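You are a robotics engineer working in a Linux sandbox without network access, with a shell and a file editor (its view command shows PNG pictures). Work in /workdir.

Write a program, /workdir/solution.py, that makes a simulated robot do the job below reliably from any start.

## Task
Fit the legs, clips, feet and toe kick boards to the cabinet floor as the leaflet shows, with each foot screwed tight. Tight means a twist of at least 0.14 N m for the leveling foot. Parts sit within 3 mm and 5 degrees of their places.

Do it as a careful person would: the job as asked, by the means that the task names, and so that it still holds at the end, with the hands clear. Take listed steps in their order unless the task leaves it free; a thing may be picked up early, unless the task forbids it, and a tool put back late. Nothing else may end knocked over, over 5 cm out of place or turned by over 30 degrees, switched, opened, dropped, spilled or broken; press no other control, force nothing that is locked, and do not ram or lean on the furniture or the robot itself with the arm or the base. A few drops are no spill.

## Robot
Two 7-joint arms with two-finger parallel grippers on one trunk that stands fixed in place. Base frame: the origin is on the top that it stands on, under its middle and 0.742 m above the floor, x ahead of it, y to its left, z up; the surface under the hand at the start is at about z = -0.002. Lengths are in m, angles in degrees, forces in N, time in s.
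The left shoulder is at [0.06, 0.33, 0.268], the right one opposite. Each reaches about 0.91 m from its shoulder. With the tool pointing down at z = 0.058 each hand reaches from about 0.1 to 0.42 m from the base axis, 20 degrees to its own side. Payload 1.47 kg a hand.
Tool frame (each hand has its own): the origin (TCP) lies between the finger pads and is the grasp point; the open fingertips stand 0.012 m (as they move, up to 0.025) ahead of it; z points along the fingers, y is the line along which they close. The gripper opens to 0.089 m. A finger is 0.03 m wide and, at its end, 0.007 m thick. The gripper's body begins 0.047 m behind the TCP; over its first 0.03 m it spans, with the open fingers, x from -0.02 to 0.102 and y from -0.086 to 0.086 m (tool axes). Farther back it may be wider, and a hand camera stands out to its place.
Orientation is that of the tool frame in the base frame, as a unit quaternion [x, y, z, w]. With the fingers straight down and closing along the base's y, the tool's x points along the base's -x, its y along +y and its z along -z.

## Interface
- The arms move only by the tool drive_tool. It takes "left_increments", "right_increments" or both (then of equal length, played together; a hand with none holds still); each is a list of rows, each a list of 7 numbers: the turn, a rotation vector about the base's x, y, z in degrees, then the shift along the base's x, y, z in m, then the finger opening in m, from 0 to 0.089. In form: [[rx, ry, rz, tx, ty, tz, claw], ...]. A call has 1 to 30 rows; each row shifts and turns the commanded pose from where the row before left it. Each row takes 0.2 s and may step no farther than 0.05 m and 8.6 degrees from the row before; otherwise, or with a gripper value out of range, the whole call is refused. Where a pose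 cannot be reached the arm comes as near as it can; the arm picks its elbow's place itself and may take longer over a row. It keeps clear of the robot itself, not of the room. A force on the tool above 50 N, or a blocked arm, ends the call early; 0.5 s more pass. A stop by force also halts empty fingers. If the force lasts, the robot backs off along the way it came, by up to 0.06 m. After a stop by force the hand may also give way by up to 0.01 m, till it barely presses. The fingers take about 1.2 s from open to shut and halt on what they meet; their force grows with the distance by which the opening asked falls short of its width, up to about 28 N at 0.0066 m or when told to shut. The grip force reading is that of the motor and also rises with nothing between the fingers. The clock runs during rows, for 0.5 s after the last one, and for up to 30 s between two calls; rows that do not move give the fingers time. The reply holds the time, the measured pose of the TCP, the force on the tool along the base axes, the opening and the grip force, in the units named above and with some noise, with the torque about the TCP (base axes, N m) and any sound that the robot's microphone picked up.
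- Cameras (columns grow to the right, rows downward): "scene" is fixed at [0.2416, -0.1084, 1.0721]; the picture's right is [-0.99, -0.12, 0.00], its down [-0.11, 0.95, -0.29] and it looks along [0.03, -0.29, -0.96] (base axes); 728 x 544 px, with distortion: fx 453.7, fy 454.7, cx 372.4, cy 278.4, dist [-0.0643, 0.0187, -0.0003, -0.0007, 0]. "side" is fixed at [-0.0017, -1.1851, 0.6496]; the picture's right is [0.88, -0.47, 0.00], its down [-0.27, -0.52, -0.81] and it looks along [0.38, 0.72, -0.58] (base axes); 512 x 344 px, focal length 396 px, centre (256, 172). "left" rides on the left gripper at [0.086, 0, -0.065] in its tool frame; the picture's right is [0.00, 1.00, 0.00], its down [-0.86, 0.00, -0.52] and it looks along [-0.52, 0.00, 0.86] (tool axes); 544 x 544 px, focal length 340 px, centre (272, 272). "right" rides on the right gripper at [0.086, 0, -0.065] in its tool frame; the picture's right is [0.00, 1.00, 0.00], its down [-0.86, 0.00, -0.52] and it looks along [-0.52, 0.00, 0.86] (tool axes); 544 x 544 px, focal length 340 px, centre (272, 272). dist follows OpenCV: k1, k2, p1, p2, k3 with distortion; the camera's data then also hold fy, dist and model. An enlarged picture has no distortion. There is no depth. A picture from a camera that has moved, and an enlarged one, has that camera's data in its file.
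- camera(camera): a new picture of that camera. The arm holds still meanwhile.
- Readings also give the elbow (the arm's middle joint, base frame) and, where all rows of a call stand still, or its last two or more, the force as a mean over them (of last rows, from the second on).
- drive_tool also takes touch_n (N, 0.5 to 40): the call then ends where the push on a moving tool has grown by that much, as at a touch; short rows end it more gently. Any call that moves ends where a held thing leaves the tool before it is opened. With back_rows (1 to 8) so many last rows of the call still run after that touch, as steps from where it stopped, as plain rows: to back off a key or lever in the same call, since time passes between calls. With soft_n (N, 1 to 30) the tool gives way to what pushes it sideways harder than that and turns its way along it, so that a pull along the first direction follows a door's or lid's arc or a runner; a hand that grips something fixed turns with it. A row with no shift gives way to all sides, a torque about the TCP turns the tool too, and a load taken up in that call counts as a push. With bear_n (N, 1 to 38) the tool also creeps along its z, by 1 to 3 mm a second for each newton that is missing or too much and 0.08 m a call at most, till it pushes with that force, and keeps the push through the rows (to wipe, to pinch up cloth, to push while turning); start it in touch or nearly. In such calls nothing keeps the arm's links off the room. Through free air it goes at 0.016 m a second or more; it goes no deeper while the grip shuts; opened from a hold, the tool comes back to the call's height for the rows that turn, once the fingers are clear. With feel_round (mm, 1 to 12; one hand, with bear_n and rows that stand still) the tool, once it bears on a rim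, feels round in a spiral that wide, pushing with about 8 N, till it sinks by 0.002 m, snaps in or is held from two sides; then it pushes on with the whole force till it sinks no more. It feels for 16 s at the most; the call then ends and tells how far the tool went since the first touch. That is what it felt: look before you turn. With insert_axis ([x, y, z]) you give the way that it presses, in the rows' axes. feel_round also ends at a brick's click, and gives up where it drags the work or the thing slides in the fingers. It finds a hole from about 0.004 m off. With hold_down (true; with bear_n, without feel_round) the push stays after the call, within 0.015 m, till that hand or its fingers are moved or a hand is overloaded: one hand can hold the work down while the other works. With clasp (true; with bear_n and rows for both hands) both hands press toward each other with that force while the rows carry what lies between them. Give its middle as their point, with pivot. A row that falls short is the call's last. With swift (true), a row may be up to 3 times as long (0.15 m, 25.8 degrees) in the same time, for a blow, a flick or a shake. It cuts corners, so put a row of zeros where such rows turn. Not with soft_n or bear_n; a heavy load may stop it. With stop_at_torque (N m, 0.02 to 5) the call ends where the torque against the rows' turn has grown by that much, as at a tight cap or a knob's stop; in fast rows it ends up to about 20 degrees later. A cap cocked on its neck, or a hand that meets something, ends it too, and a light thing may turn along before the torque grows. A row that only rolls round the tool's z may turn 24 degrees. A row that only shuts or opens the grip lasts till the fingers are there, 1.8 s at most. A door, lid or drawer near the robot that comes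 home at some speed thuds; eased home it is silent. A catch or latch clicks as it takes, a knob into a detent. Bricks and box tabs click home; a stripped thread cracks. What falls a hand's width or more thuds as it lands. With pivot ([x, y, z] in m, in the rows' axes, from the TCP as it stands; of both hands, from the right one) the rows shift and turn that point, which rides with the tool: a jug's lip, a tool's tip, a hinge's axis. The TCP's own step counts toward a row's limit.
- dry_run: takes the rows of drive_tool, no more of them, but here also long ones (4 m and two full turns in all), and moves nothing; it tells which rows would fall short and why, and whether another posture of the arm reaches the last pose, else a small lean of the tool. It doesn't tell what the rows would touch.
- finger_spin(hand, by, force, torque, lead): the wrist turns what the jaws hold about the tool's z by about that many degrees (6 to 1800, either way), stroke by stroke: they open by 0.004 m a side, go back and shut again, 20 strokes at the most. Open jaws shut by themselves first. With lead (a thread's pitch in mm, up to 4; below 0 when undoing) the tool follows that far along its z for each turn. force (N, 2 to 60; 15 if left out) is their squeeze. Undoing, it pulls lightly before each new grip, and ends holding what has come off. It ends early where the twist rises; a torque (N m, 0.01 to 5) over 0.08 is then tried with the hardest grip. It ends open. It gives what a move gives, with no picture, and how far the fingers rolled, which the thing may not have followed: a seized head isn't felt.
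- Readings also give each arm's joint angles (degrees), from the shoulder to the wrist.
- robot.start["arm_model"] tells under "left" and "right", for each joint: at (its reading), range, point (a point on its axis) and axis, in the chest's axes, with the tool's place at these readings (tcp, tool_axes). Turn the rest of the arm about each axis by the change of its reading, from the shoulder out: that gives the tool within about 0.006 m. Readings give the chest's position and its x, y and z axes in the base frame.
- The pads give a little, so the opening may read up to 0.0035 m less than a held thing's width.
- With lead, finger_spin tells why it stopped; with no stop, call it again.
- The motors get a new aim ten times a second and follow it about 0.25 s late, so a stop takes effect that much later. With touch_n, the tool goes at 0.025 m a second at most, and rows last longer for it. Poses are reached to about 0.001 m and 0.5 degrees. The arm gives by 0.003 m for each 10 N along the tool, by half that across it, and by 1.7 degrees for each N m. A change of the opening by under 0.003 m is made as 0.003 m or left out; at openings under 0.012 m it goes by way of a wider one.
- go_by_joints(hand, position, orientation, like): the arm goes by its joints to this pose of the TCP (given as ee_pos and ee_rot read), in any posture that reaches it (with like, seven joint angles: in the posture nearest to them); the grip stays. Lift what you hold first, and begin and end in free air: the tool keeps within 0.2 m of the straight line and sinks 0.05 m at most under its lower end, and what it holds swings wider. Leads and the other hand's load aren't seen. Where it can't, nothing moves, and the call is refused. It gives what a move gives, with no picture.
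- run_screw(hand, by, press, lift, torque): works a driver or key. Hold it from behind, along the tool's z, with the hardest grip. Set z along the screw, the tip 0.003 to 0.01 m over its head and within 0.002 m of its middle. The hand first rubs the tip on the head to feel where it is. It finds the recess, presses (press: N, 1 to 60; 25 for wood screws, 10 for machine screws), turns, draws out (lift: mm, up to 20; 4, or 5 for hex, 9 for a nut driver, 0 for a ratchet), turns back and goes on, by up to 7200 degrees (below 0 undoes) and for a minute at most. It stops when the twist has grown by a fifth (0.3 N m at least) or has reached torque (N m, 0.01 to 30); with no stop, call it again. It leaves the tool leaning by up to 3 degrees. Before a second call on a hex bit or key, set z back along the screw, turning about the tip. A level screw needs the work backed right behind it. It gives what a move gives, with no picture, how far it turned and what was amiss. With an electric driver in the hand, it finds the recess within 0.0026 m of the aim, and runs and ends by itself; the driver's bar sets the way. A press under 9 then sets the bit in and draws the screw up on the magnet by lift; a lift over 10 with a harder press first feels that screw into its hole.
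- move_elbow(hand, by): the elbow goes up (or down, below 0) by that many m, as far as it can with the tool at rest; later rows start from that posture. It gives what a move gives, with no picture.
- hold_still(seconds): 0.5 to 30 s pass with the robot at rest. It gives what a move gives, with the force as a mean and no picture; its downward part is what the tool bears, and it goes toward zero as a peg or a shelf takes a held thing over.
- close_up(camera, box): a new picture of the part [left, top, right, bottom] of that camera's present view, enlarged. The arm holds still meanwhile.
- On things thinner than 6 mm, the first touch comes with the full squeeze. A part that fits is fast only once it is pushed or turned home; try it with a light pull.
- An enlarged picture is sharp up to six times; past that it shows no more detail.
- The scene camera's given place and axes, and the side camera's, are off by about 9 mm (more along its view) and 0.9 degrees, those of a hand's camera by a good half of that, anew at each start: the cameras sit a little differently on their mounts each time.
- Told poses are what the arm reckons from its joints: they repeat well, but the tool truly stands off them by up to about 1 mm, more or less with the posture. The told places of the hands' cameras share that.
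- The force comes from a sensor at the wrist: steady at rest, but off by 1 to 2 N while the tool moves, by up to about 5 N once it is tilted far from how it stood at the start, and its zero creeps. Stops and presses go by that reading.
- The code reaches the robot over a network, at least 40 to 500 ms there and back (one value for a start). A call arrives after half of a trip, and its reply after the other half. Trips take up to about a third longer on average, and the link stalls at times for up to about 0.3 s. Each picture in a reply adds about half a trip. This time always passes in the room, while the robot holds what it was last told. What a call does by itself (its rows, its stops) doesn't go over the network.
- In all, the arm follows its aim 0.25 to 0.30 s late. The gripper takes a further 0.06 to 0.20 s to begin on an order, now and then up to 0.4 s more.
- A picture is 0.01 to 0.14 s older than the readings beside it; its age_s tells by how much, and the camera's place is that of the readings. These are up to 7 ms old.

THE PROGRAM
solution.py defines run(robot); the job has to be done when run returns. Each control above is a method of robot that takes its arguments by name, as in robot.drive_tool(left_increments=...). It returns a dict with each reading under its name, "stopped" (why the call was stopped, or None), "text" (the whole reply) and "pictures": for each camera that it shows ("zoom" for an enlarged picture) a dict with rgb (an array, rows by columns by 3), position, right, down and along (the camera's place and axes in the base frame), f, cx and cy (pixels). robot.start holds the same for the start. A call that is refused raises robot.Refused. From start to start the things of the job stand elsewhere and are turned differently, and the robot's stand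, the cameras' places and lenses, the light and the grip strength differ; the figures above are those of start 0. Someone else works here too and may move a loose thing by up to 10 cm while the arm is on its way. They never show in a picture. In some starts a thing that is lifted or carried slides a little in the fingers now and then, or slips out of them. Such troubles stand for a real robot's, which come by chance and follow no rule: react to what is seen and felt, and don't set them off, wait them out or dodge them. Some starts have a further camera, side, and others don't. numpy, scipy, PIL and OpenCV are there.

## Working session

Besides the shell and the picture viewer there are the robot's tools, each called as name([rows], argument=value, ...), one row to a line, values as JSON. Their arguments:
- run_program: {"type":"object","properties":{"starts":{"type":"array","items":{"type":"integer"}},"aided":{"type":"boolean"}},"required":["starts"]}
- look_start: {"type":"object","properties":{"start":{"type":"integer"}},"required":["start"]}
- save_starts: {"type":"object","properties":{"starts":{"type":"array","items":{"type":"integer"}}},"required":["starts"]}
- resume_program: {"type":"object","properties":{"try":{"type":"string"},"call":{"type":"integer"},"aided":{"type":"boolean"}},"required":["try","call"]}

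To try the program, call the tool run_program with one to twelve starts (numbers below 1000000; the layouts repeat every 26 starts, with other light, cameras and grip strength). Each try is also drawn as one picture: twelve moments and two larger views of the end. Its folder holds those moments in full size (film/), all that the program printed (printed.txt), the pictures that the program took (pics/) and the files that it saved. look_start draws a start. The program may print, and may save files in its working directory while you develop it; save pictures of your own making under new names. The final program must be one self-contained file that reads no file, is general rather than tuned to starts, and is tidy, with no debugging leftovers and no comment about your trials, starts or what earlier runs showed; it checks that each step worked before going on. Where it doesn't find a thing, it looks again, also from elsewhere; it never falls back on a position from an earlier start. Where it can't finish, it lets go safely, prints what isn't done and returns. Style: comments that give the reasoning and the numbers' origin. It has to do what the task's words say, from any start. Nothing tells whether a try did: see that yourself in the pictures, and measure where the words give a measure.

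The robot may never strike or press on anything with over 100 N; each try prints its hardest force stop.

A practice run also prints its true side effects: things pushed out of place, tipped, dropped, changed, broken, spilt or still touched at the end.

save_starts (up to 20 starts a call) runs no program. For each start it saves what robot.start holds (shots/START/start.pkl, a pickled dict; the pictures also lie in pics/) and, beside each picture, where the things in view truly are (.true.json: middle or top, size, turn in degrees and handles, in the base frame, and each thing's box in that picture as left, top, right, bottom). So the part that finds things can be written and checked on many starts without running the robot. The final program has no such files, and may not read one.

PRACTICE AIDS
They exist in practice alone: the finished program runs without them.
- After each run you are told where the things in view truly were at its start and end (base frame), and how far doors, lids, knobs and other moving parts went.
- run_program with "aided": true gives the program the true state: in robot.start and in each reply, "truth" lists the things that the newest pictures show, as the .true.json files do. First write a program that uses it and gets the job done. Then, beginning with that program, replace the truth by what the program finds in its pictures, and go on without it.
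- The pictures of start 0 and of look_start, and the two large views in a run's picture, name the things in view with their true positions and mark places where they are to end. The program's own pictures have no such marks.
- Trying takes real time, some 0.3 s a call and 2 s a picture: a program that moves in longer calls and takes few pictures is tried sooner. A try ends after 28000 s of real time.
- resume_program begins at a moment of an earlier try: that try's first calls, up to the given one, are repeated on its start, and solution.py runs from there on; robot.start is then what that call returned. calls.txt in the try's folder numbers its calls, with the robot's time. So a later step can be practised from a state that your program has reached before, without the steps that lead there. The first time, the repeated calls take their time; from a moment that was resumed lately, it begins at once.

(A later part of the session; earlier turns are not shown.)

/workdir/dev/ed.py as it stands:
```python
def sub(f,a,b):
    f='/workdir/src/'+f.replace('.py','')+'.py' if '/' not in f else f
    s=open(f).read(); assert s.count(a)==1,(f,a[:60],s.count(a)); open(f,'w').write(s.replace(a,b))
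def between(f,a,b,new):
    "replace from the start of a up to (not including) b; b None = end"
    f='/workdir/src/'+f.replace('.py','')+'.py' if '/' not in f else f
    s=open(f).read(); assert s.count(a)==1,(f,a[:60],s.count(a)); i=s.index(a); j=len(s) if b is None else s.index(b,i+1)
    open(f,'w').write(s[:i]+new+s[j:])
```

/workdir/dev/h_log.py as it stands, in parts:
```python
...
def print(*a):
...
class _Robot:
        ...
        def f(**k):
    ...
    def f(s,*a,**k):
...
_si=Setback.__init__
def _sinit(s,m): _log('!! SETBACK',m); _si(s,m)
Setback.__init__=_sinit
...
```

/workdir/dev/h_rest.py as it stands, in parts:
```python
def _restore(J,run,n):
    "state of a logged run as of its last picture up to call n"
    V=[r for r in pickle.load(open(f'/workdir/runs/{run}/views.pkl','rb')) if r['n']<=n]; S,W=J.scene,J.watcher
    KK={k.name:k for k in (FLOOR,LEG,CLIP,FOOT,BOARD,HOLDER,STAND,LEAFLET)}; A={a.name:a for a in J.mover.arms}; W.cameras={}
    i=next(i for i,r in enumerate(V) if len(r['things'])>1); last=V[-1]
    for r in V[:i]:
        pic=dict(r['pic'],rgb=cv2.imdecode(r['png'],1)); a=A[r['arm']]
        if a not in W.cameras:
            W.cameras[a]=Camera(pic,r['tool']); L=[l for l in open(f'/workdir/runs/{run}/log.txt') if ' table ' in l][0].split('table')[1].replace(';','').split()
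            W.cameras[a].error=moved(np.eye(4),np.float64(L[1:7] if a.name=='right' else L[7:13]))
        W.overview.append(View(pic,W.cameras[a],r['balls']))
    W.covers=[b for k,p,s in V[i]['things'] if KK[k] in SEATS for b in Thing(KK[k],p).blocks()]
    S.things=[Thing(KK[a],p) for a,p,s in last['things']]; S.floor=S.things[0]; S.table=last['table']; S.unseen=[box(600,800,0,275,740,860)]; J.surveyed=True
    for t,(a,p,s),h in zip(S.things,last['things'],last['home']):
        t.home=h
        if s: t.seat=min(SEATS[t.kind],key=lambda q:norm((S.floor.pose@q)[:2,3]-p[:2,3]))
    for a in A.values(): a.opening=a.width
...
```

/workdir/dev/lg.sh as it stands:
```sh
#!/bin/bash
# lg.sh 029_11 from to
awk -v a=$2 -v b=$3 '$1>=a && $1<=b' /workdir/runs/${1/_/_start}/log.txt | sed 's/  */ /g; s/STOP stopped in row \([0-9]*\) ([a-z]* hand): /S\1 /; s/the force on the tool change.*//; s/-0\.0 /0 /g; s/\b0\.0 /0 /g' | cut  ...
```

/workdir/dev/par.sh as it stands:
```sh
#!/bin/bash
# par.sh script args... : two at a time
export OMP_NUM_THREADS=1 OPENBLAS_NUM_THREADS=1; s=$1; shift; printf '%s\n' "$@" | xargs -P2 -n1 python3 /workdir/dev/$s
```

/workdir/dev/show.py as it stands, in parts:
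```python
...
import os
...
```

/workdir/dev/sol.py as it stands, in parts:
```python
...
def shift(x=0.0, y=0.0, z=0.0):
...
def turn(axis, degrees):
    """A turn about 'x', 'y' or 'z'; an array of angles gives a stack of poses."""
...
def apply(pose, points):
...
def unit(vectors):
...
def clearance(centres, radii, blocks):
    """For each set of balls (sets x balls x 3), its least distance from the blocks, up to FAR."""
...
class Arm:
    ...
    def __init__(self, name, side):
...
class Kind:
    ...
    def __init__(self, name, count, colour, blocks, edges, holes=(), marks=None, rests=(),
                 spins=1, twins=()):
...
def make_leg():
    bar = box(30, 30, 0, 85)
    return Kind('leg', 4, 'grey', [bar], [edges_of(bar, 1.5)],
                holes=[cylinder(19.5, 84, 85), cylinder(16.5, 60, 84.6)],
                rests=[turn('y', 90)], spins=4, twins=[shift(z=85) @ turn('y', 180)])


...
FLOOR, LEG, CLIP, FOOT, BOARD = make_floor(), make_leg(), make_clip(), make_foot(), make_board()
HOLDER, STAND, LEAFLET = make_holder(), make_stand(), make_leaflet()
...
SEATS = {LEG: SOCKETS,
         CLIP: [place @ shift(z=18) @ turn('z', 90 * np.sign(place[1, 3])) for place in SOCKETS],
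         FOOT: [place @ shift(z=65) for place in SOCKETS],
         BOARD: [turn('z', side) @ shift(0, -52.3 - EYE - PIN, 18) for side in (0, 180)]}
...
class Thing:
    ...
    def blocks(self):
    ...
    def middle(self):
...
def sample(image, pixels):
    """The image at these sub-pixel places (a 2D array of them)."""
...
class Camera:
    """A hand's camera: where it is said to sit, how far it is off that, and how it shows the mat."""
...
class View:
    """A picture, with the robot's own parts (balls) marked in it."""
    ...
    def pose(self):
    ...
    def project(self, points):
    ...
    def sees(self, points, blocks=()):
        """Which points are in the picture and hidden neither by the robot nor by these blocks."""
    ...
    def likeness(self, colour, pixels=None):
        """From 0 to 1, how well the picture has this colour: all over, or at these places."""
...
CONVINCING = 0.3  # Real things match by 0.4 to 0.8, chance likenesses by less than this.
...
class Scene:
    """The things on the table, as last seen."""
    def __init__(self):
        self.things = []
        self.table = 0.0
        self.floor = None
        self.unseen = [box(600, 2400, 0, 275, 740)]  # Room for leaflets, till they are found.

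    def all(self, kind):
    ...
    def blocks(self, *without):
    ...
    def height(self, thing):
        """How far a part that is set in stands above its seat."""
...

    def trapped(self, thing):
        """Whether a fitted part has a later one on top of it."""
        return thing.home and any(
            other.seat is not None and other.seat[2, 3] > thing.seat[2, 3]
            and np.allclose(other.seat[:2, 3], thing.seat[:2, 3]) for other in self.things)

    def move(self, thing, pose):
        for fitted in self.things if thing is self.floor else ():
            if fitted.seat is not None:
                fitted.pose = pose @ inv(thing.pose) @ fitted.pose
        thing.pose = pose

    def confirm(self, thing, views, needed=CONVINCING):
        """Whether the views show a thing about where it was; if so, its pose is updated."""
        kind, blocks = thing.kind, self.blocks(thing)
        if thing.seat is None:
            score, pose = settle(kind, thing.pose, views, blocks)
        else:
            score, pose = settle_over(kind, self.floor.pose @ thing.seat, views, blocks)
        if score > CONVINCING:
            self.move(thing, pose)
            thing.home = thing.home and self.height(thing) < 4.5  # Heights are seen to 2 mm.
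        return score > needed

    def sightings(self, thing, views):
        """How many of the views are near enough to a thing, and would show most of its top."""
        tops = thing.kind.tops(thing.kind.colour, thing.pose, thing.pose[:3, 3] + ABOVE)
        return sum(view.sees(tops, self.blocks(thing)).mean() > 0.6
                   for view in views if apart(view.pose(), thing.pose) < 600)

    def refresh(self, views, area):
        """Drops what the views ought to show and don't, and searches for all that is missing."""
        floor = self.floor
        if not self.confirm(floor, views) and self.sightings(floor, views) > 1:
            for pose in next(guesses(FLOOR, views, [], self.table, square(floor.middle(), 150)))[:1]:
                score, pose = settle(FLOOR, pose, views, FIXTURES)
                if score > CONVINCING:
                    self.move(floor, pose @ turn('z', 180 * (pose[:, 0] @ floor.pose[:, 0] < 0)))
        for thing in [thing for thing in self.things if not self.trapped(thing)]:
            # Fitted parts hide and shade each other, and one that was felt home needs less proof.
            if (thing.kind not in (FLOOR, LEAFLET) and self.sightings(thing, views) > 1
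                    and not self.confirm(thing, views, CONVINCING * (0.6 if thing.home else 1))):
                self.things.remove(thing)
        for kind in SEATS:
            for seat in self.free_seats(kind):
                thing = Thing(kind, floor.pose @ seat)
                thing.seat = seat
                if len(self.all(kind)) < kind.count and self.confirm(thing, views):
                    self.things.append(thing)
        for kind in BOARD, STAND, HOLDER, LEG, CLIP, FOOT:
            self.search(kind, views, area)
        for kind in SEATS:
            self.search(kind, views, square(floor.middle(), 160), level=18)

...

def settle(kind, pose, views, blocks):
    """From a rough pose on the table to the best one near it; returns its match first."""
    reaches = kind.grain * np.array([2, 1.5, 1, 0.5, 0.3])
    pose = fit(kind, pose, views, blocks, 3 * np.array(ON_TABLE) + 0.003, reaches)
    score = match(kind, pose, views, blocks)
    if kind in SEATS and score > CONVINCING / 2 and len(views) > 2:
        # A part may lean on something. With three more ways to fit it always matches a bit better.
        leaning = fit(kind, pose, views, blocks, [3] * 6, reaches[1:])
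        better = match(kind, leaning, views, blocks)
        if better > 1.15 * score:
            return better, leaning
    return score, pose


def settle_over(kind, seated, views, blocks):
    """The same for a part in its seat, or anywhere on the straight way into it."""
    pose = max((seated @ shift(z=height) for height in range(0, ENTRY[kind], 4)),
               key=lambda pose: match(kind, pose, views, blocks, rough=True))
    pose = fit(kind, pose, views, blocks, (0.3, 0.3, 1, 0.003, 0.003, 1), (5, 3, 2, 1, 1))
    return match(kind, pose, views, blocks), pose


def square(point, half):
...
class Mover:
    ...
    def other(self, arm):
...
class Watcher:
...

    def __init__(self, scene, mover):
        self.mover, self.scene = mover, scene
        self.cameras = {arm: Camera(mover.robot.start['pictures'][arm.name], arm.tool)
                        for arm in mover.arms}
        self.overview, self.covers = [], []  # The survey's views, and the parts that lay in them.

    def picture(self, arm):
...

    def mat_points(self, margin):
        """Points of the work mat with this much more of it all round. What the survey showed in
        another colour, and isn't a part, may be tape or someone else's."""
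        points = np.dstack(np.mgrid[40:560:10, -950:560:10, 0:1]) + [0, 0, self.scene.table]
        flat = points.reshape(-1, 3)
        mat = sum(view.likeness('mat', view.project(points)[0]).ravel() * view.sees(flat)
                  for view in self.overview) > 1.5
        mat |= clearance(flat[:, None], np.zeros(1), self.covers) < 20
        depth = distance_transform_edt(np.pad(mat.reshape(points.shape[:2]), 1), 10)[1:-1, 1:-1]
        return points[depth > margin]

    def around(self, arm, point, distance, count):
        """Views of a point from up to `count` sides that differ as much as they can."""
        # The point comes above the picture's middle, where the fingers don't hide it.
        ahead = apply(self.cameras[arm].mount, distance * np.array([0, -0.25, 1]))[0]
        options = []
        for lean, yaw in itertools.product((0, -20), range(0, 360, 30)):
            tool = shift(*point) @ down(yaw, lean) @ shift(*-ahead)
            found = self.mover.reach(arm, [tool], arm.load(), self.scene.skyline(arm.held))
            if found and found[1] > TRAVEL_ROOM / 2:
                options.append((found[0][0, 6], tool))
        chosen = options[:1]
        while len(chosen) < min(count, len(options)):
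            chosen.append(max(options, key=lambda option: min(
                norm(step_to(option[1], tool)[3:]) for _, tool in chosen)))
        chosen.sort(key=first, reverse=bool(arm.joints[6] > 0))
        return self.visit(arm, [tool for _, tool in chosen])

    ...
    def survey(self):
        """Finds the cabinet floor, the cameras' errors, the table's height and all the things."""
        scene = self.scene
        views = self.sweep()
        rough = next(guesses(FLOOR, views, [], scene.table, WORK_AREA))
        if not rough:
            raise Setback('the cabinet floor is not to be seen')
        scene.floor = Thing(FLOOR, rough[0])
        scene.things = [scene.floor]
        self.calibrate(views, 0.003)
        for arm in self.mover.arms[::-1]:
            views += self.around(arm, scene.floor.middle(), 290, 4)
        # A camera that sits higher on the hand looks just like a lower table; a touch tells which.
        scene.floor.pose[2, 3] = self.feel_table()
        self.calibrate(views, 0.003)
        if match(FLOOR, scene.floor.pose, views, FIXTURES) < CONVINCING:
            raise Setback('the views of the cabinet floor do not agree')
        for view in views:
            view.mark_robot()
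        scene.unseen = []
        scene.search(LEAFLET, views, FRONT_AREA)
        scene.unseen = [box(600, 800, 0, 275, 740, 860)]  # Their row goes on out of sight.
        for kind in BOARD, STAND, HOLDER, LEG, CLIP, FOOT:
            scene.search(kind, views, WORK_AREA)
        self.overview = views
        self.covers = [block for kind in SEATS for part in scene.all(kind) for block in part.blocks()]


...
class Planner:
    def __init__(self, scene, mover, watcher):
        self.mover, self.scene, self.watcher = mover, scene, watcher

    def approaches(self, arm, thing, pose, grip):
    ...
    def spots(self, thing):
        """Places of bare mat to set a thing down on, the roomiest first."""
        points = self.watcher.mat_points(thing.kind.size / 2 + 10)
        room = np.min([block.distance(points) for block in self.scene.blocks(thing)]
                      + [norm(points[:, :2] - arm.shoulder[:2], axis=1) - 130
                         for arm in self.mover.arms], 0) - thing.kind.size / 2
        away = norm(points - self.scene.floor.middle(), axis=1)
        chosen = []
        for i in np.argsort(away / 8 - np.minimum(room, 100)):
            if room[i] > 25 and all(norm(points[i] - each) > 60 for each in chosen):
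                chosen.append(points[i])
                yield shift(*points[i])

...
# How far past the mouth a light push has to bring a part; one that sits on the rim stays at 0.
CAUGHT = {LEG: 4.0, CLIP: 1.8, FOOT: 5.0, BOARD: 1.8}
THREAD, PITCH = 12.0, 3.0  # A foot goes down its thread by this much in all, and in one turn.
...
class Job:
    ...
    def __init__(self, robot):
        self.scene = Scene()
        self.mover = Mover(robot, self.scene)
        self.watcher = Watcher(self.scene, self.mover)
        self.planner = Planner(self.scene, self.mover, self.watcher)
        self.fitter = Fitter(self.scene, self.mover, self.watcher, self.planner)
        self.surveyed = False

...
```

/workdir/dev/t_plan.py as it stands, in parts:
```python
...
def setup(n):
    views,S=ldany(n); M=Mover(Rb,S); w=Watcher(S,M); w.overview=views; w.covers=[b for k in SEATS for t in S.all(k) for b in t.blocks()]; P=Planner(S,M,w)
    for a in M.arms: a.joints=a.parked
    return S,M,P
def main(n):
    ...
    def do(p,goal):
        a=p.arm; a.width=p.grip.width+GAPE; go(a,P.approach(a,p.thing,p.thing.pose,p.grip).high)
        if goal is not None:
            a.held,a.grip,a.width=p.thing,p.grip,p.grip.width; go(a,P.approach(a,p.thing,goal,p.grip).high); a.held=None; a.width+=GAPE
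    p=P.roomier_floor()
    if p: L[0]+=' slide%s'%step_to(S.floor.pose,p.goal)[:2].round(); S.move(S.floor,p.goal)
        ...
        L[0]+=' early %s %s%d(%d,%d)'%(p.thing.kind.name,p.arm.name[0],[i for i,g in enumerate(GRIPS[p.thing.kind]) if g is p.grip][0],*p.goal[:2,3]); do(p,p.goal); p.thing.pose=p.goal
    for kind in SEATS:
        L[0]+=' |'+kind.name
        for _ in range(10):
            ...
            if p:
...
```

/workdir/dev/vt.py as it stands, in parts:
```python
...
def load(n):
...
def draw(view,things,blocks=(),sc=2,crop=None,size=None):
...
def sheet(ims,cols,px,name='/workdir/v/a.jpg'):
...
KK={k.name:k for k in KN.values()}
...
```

```bash
cd /workdir && grep "SETBACK\|refresh.*\[\|== [fms][iole]" runs/029_start11/log.txt | grep -v "was refused" | sed 's/ !! SETBACK/!/; s/\.[0-9]//g; s/  */ /g' | cut -c1-125 | awk '$1<215'; dev/lg.sh 029_18 409 416;  C=4 PX=400 python3 dev/show.py 029_11:416 029_14:476 029_18:485,492 029_14:107-119
```

```text
 88 136 == fit_part left leg[192 234 -1|36 t0] g1 [90 -52 21|0 t0]
 112 184 == set_in left [350 67 19|98 t0]
 118 198 == fit_part left leg[327 251 -1|81 t0] g0 [90 52 21|0 t0]
 131 226 == set_in left [247 52 19|98 t0]
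 137 239 == fit_part left leg[288 410 -1|66 t0] g0 [-90 -52 21|0 t0]
 150 268 == set_in left [377 -110 19|98 t0]
 156 281 == move_aside right leg[73 59 83|-160 t0] g30 [77 -90 13|0 t90]
 174 322 == set_down right [77 -90 13|0 t90]
 180 337 == fit_part right leg[77 -90 13|116 t90] g10 [-90 52 21|0 t0]
 197 374 == set_in right [275 -126 19|-80 t0]
 203 388! a leg is not seen in its place
409 r d19(0.2 -0.4 0.4 -94.5) to5 [345.1 97.4 175.7|-172.8 t1.1] F -0.4 -1.0 0.1 T0.00 w43.9 
410 hold m0.50 slid 0.1 step -0.1 0.1 0 0 true-est 0.1 -0.5 -0.7 tilt 2
410 confirm cabinet floor True m0.83 step 0.1 0.2 0 0 0 -0.1 true-est -0.1 -0.7 -0.3 tilt 0
410 == set_in right [344.4 97.6 79.8|-172.7 t0.0]
411 r d5(0.1 -0.3 0 -22.4) to5 [345.2 97.5 153.3|-172.3 t1.7] F -0.2 -1.0 0.3 T-0.01 w43.9 
412 r d17(-0.3 -0.4 -0.1 -17.0) to8 [344.9 98.0 140.0|-172.8 t1.2] F -0.8 -1.6 5.1 T-0.01 w43.9 
413 r d1(0 0 0 1.4) [344.9 98.0 139.9|-172.8 t1.2] F -1.1 -1.6 5.5 T-0.01 w43.9 
414 r d1(0 0 0 0.0) [345.0 98.0 140.0|-172.7 t1.3] F -0.3 -0.9 0.5 T-0.01 w59.6 
415 r d6(0 0 0 130.6) [344.5 96.9 268.6|-172.8 t1.3] F -0.3 -0.9 0.3 T-0.01 w59.6 
416 confirm cabinet floor True m0.71 step -0.2 -0.4 0 0 0 -0.1 true-est 0.1 -0.2 -0.3 tilt 0
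416 confirm foot True m0.47 step 0.2 0.2 8.8 0 0 -90.0 true-est -0.6 -0.4 1.9 tilt 0
416 == finish left foot[344.6 97.3 88.6|97.3 t0.0] g0 [90.0 -52.3 86.0|0 t0.0]
```

View /workdir/v/a.jpg

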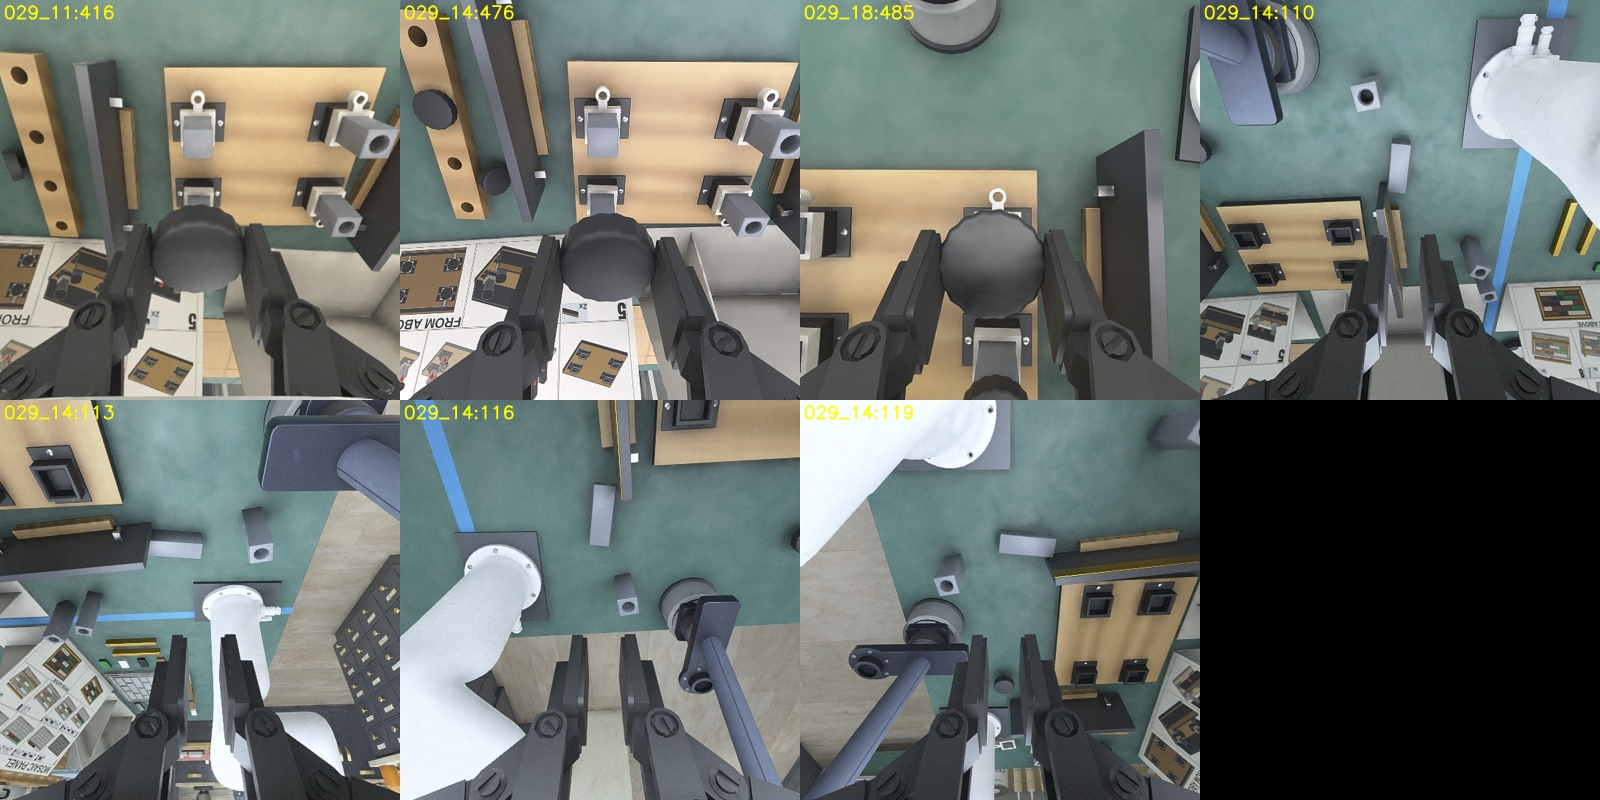

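```bash
cd /workdir && cat > dev/t_hole.py <<'E'
import sys; sys.path.insert(0,'/workdir/dev')
from vt import *
def iv(run,f=lambda r:True):
    V=pickle.load(open(f'/workdir/runs/{run}/views.pkl','rb')); cams={}; i0=next(i for i,r in enumerate(V) if len(r['things'])>1)
    err={r['arm']:r['error'] for r in V[i0:]}
    for i,r in enumerate(V):
        if i<i0:
            if r['arm'] not in err: continue
            r.update(things=V[i0]['things'],error=err[r['arm']],table=V[i0]['table'],home=V[i0]['home'])
        if not f(r) and len(getattr(cams.get(r['arm']),'mats',[]))>2: continue
        pic=dict(r['pic'],rgb=cv2.imdecode(r['png'],1)); c=cams.setdefault(r['arm'],Camera(pic,r['tool'])); c.error=r['error']
        v=View(pic,c,r['balls']); v.rgb=pic['rgb']; v.rec=r
        S=v.S=Scene(); S.unseen=[]; S.table=r['table']; S.things=[Thing(KK[a],p) for a,p,s in r['things']]; S.floor=S.things[0]
        for t,(a,p,s),h in zip(S.things,r['things'],r['home']):
            t.home=h
            if s: t.seat=min(SEATS[t.kind],key=lambda q:norm((S.floor.pose@q)[:2,3]-p[:2,3]))
        v.held=None if r['held'] is None else S.things[r['held']]
        if f(r): yield v
def dark(v,pose,blocks):
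    ring=turn('z',np.arange(0,360,45))[:,:3,0]; rim=ring/np.abs(ring).max(1,keepdims=True)*np.array([12.3,10.5]*4)[:,None]
    P=apply(pose,np.vstack([5*ring,rim])+[0,0,85]); eye=v.pose()[:3,3]; facing=unit(eye-P[0])@pose[:3,2]
    if facing<.2 or not v.sees(P,blocks).all(): return None
    g=sample(v.tone,v.project(P[None])[0])[0,:,2]
    return facing,16*facing*v.f/norm(eye-P[0]),np.median(g[8:])-np.sort(g[:8])[2]
if __name__=='__main__':
    R=[]
    for v in iv(sys.argv[1],lambda r:not any(s and a=='foot' for a,p,s in r['things']) and r['n']<330):
        for t in v.S.all(LEG):
            for e,p in enumerate((t.pose,t.pose@shift(z=85)@turn('y',180))):
                d=dark(v,p,v.S.blocks(t))
                if d: R.append((sys.argv[1],v.rec['n'],e,round(p[2,2],1),t is v.held,*t.middle()[:2].round(),*d))
    pickle.dump(R,open(f'/tmp/hole_{sys.argv[1]}.pkl','wb'))
E
dev/par.sh t_hole.py 022_start0 022_start5 023_start0 029_start{10,11,12,14,15,17,18,20,22,24,32}; python3 - <<'E'
import pickle,glob,numpy as np
R=[r for f in glob.glob('/tmp/hole_*.pkl') for r in pickle.load(open(f,'rb'))]
for lo,hi in ((0,3),(3,5),(5,8),(8,12),(12,99)):
    x=[r[-1] for r in R if r[2]==0 and r[3]>.9 and lo<=r[-2]<hi and r[0][-2:] not in('11','14')]; print(lo,hi,len(x),np.percentile(x,[0,1,5,25,50,90]).round(2) if x else '')
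for run in '022_start0 022_start5 023_start0 029_start11 029_start14'.split():
    print(run,' '.join('%d%s:%.0f/%.2f'%(r[2],'H'*r[4],r[-2],r[-1]) for r in R if r[0]==run and abs(r[3])<.5)[:400])
for run in '029_start11 029_start14'.split(): print(run,' '.join('%.0f/%.2f'%(r[-2],r[-1]) for r in R if r[0]==run and abs(r[5]-288)<20 and abs(r[6]+125)<20)[:300])
E
```

```text
0 3 19 [0.12 0.12 0.14 0.21 0.33 0.45]
3 5 46 [0.23 0.23 0.28 0.39 0.45 0.64]
5 8 74 [0.2  0.28 0.41 0.54 0.67 1.  ]
8 12 152 [0.02 0.04 0.6  0.79 0.93 1.28]
12 99 567 [0.05 0.27 0.57 0.97 1.15 1.5 ]
022_start0 1:3/0.04 1:4/0.07
022_start5 1:2/0.06 1:4/0.07 1:10/0.02 1:5/0.03 1:4/0.05 1:3/0.10 1:4/0.09 1:3/0.08
023_start0 0:7/0.15 1:7/0.10
029_start11 1H:73/1.01
029_start14 1:5/0.14 1:5/0.07 0:15/0.03 0H:21/0.01
029_start11 22/-0.02 10/-0.03 16/-0.01 12/-0.05 16/-0.02 17/-0.01 17/-0.04 17/-0.03 26/-0.02 10/0.03 10/0.05
029_start14 23/0.01 16/-0.08 11/-0.01 17/0.01 11/0.00 14/-0.02 15/-0.01 3/-0.08 27/-0.04 18/0.01 9/-0.01
```

```bash
cd /workdir && for k in leg clip foot board "cabinet floor"; do echo "$k: $(cat runs/029_*/log.txt | grep "confirm $k" | grep -o " m[0-9.]*" | cut -c3-6 | awk '{h[int($1*20)]++} END{for(i=0;i<20;i++) printf "%d ",h[i]}')"; done; echo hold $(cat runs/029_*/log.txt | grep -o "hold m[0-9.]*" | cut -c7- | awk '{h[int($1*20)]++} END{for(i=0;i<20;i++) printf "%d ",h[i]}'); grep -h -B1 "clip is not seen" runs/029_*/log.txt | grep confirm | cut -c1-40 | tr -s ' ' | tr '\n' ';'; cat > /tmp/w.py <<'E'
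import sys; sys.path.insert(0,'/workdir/dev')
from t_hole import *
ims=[]
for run,ns,c in (('10',[312],None),('14',[323,383],None),('15',[280],None),('17',[260,294],None),('11',range(429,442),(351,69))):
    for v in iv('029_start'+run,lambda r:r['n'] in ns):
        t=min([t for t in v.S.all(CLIP)],key=lambda t:norm(t.pose[:2,3]-(v.rec['tool'][:2,3] if c is None else c))); ims.append(draw(v,[t],v.S.blocks(t),4,t.middle(),110))
sheet(ims,5,300)
E
rm -f v/a.jpg; python3 /tmp/w.py
```

```text
leg: 7 1 0 1 1 3 5 16 43 42 28 18 14 6 0 0 0 0 0 0 
clip: 23 3 2 5 11 14 7 24 16 8 14 25 40 24 7 12 0 0 0 0 
foot: 3 3 0 0 0 0 3 9 10 40 72 87 72 38 3 4 8 12 3 0 
board: 4 2 0 0 0 0 0 4 5 9 21 36 25 11 6 4 0 0 0 0 
cabinet floor: 4 0 0 0 0 0 0 0 0 1 1 5 13 25 116 210 172 3 0 0 
hold 0 0 0 0 0 0 2 7 1 2 38 69 70 17 32 37 8 0 0 0
 312 698.4 confirm clip False m0.27 s; 323 765.7 confirm clip False m0.26 s; 383 910.6 confirm clip False m0.20 s; 280 621.7 confirm clip False m0.29 s; 260 542.9 confirm clip False m0.23 s; 294 622.4 confirm clip False m0.24 s;
```

View /workdir/v/a.jpg

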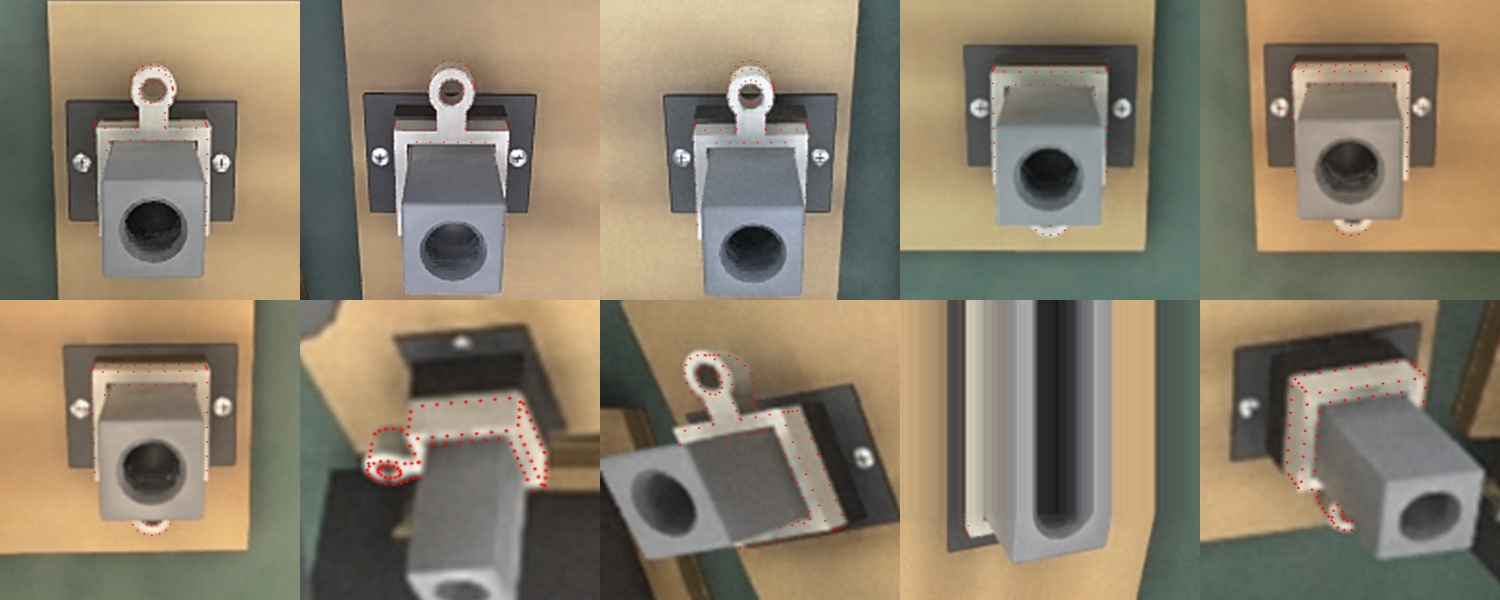

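```bash
cd /workdir && cat > /tmp/e.py <<'E'
from ed import *
between('45_scene','    def trapped(self','    def move(self','''    def forget(self, thing):
        """Drops a thing, and with a fitted one those that were on top of it."""
        self.things = [other for other in self.things if other is not thing and (
            thing.seat is None or other.seat is None or other.seat[2, 3] < thing.seat[2, 3]
            or not np.allclose(other.seat[:2, 3], thing.seat[:2, 3]))]

''')
between('45_scene','    def confirm(self','    def sightings','''    def confirm(self, thing, views):
        """Whether the views show a thing about where it was; if so, its pose is updated."""
        kind, blocks = thing.kind, self.blocks(thing)
        if thing.seat is None:
            score, pose = settle(kind, thing.pose, views, blocks)
        else:
            score, pose = settle_over(kind, self.floor.pose @ thing.seat, views, blocks)
        if score > CONVINCING:
            self.move(thing, pose)
            if pose[2, 2] < 0:
                thing.seat, thing.home = None, False
            thing.home = thing.home and self.height(thing) < 4.5  # Heights are seen to 2 mm.
        # Fitted parts hide and shade each other, and one that was felt home needs less proof.
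        return score > CONVINCING / (1 + thing.home)

''')
between('45_scene','        for thing in [thing for thing in self.things if not self.trapped','        for kind in SEATS:\n            for seat in','''        for thing in list(self.things):
            # A fitted clip is mostly hidden, but it can go nowhere without its leg.
            stays = thing.kind in (FLOOR, LEAFLET) or (thing.kind is CLIP and thing.home)
            if not stays and self.sightings(thing, views) > 1 and not self.confirm(thing, views):
                self.forget(thing)
''')
sub('45_scene','''def settle(kind, pose, views, blocks):''','''def right_way_round(pose, views, blocks):
    """A leg's pose, turned end for end if the views show that its hole is at the other end."""
    ring = turn('z', np.arange(0, 360, 45))[:, :3, 0]
    face = np.vstack([5 * ring, 12 * ring / np.abs(ring).max(1, keepdims=True)]) + [0, 0, 85]

    def holes(end):
        points = apply(end, face)
        for view in views:
            sight = view.pose()[:3, 3] - points[0]
            # The 16 mm hole has to span 3.5 pixels. In log brightness it is then darker than the
            # face round it by 0.3 and more, the middle of a plain end by 0.15 at most.
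            if (16 * view.f * sight @ end[:3, 2] > 3.5 * sight @ sight
                    and view.sees(points, blocks).all()):
                tone = sample(view.tone, view.project(points[None])[0])[0, :, 2]
                yield min(np.median(tone[8:]) - np.percentile(tone[:8], 30), 0.5) - 0.22

    return max(pose, pose @ shift(z=85) @ turn('y', 180), key=lambda end: sum(holes(end)))


def settle(kind, pose, views, blocks):''')
sub('45_scene','''+ 0.003, reaches)
''','''+ 0.003, reaches)
    if kind is LEG:
        pose = right_way_round(pose, views, blocks)
''')
sub('45_scene','''(5, 3, 2, 1, 1))
''','''(5, 3, 2, 1, 1))
    if kind is LEG:
        pose = right_way_round(pose, views, blocks)
''')
sub('30_parts',", spins=4, twins=[shift(z=85) @ turn('y', 180)])",", spins=4)")
sub('80_fitting','FOOT: 5.0','FOOT: 2.5')
# keep the mat map, not the views
between('60_looking','    def mat_points(self','    def around','''    def map_mat(self, views):
        """Points on the table, each with how far the work mat reaches all round it. What shows in
        another colour, and isn't a part, may be tape or someone else's."""
        points = np.dstack(np.mgrid[40:560:10, -950:560:10, 0:1]) + [0, 0, self.scene.table]
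        flat = points.reshape(-1, 3)
        mat = sum(view.likeness('mat', view.project(points)[0]).ravel() * view.sees(flat)
                  for view in views) > 1.5
        parts = [block for kind in SEATS for part in self.scene.all(kind) for block in part.blocks()]
        mat |= clearance(flat[:, None], np.zeros(1), parts) < 20
        depth = distance_transform_edt(np.pad(mat.reshape(points.shape[:2]), 1), 10)[1:-1, 1:-1]
        return np.c_[flat, depth.ravel()]

''')
between('60_looking','        self.overview = views',None,'''        scene.mat = self.map_mat(views)
''')
sub('60_looking','''        self.overview, self.covers = [], []  # The survey's views, and the parts that lay in them.
''','')
sub('45_scene','''        self.floor = None
''','''        self.floor = self.mat = None
''')
sub('70_grips','''        points = self.watcher.mat_points(thing.kind.size / 2 + 10)
''','''        points = self.scene.mat[self.scene.mat[:, 3] > thing.kind.size / 2 + 10, :3]
''')
sub('70_grips','''    def __init__(self, scene, mover, watcher):
        self.mover, self.scene, self.watcher = mover, scene, watcher
''','''    def __init__(self, scene, mover):
        self.scene, self.mover = scene, mover
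''')
sub('90_job','Planner(self.scene, self.mover, self.watcher)','Planner(self.scene, self.mover)')
sub('/workdir/dev/t_plan.py','w.overview=views; w.covers=[b for k in SEATS for t in S.all(k) for b in t.blocks()]; P=Planner(S,M,w)','S.mat=w.map_mat(views); P=Planner(S,M)')
sub('/workdir/dev/h_rest.py','W.overview.append','ov.append'); sub('/workdir/dev/h_rest.py','last=V[-1]','last=V[-1]; ov=[]')
between('/workdir/dev/h_rest.py','    W.covers=','    S.things=[Thing(KK[a],p) for a,p,s in last',"    S.things=[Thing(KK[k],p) for k,p,s in V[i]['things']]; S.table=last['table']; S.mat=W.map_mat(ov)\n")
E
PYTHONPATH=dev python3 /tmp/e.py; python3 dev/build.py; python3 dev/t_stuck.py 029_start32 87 -238 | cut -c1-130; dev/lg.sh 029_32 140 140;  dev/lg.sh 029_22 608 615; C=4 PX=400 O=1 python3 dev/show.py 029_22:628-639 029_32:141-152
```

```text
1950 lines
g9 spin 180 col -7.8 blocks 16.9 board [ -7.8 -16.4] fits True w 30 [-20.1   0.   78.1] [ 0.71 -0.   -0.71]
g47 spin 180 col -8.0 blocks 22.1 board [ -8.  -16.9] fits False w 30 [-20.24   0.    97.48] [ 0.77 -0.   -0.64]
g27 spin 180 col -8.0 blocks 8.6 board [ -8.  -17.1] fits False w 30 [-20.24   0.    79.48] [ 0.77 -0.   -0.64]
g17 spin 180 col -8.0 blocks -2.2 board [ -8.  -15.5] fits False w 30 [-20.24   0.    59.48] [ 0.77 -0.   -0.64]
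g7 spin 180 col -11.2 blocks 16.4 board [-11.2 -19.2] fits True w 30 [-16.21   0.    74.21] [ 0.71 -0.   -0.71]
g9 spin 270 col -11.9 blocks 33.4 cabinet floor [-11.9 -20.5] fits True w 30 [-20.1   0.   78.1] [ 0.71 -0.   -0.71]
[]
[[310.0, 20.0], [230.0, 10.0], [180.0, -30.0], [370.0, 0.0], [120.0, -110.0], [270.0, -40.0], [90.0, -630.0], [330.0, -50.0], [200
False False
140 confirm cabinet floor True m0.74 step -0.6 0.2 0 0 0 -0.1 true-est 0.7 0.2 -0.5 tilt 0
140 confirm leg False m0.31 step 0 0 0 0 0 0 true-est -0.1 1.3 -0.5 tilt 0
140 !! SETBACK a leg is not seen in its place
609 confirm board True m0.54 step 0.5 0.1 0 0 0 0.1 true-est 0.4 -0.9 -0.8 tilt 0
610 r d21(0.1 0.4 0.1 -100.9) to5 [367.1 -297.2 129.2|0 t0.5] F -0.6 -0.7 -0.9 T-0.03 w27.7 
611 confirm board True m0.58 step -0.1 0 0 0 0 0 true-est 0.5 -0.9 -0.8 tilt 0
612 r d9(0.1 0.4 -0.1 -39.8) to5 [367.5 -297.4 89.0|0 t0.1] F -0.6 -0.8 -0.7 T-0.03 w27.7 
613 r d1(0 0 0 0.0) [367.7 -297.4 89.2|0.2 t0.2] F -1.0 -0.9 -0.8 T-0.04 w12.2 
614 r d8(0 0 0 140.0) [367.4 -297.6 190.1|0.2 t0.4] F -0.5 -0.9 -1.2 T-0.03 w0.0 S6 the held thing left the tool;
614 !! SETBACK a board slipped out of the fingers
615 r d1(0 0 0 0.0) [367.5 -297.6 189.9|0.2 t0.2] F -0.5 -0.8 -1.0 T-0.04 w16.0 
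```

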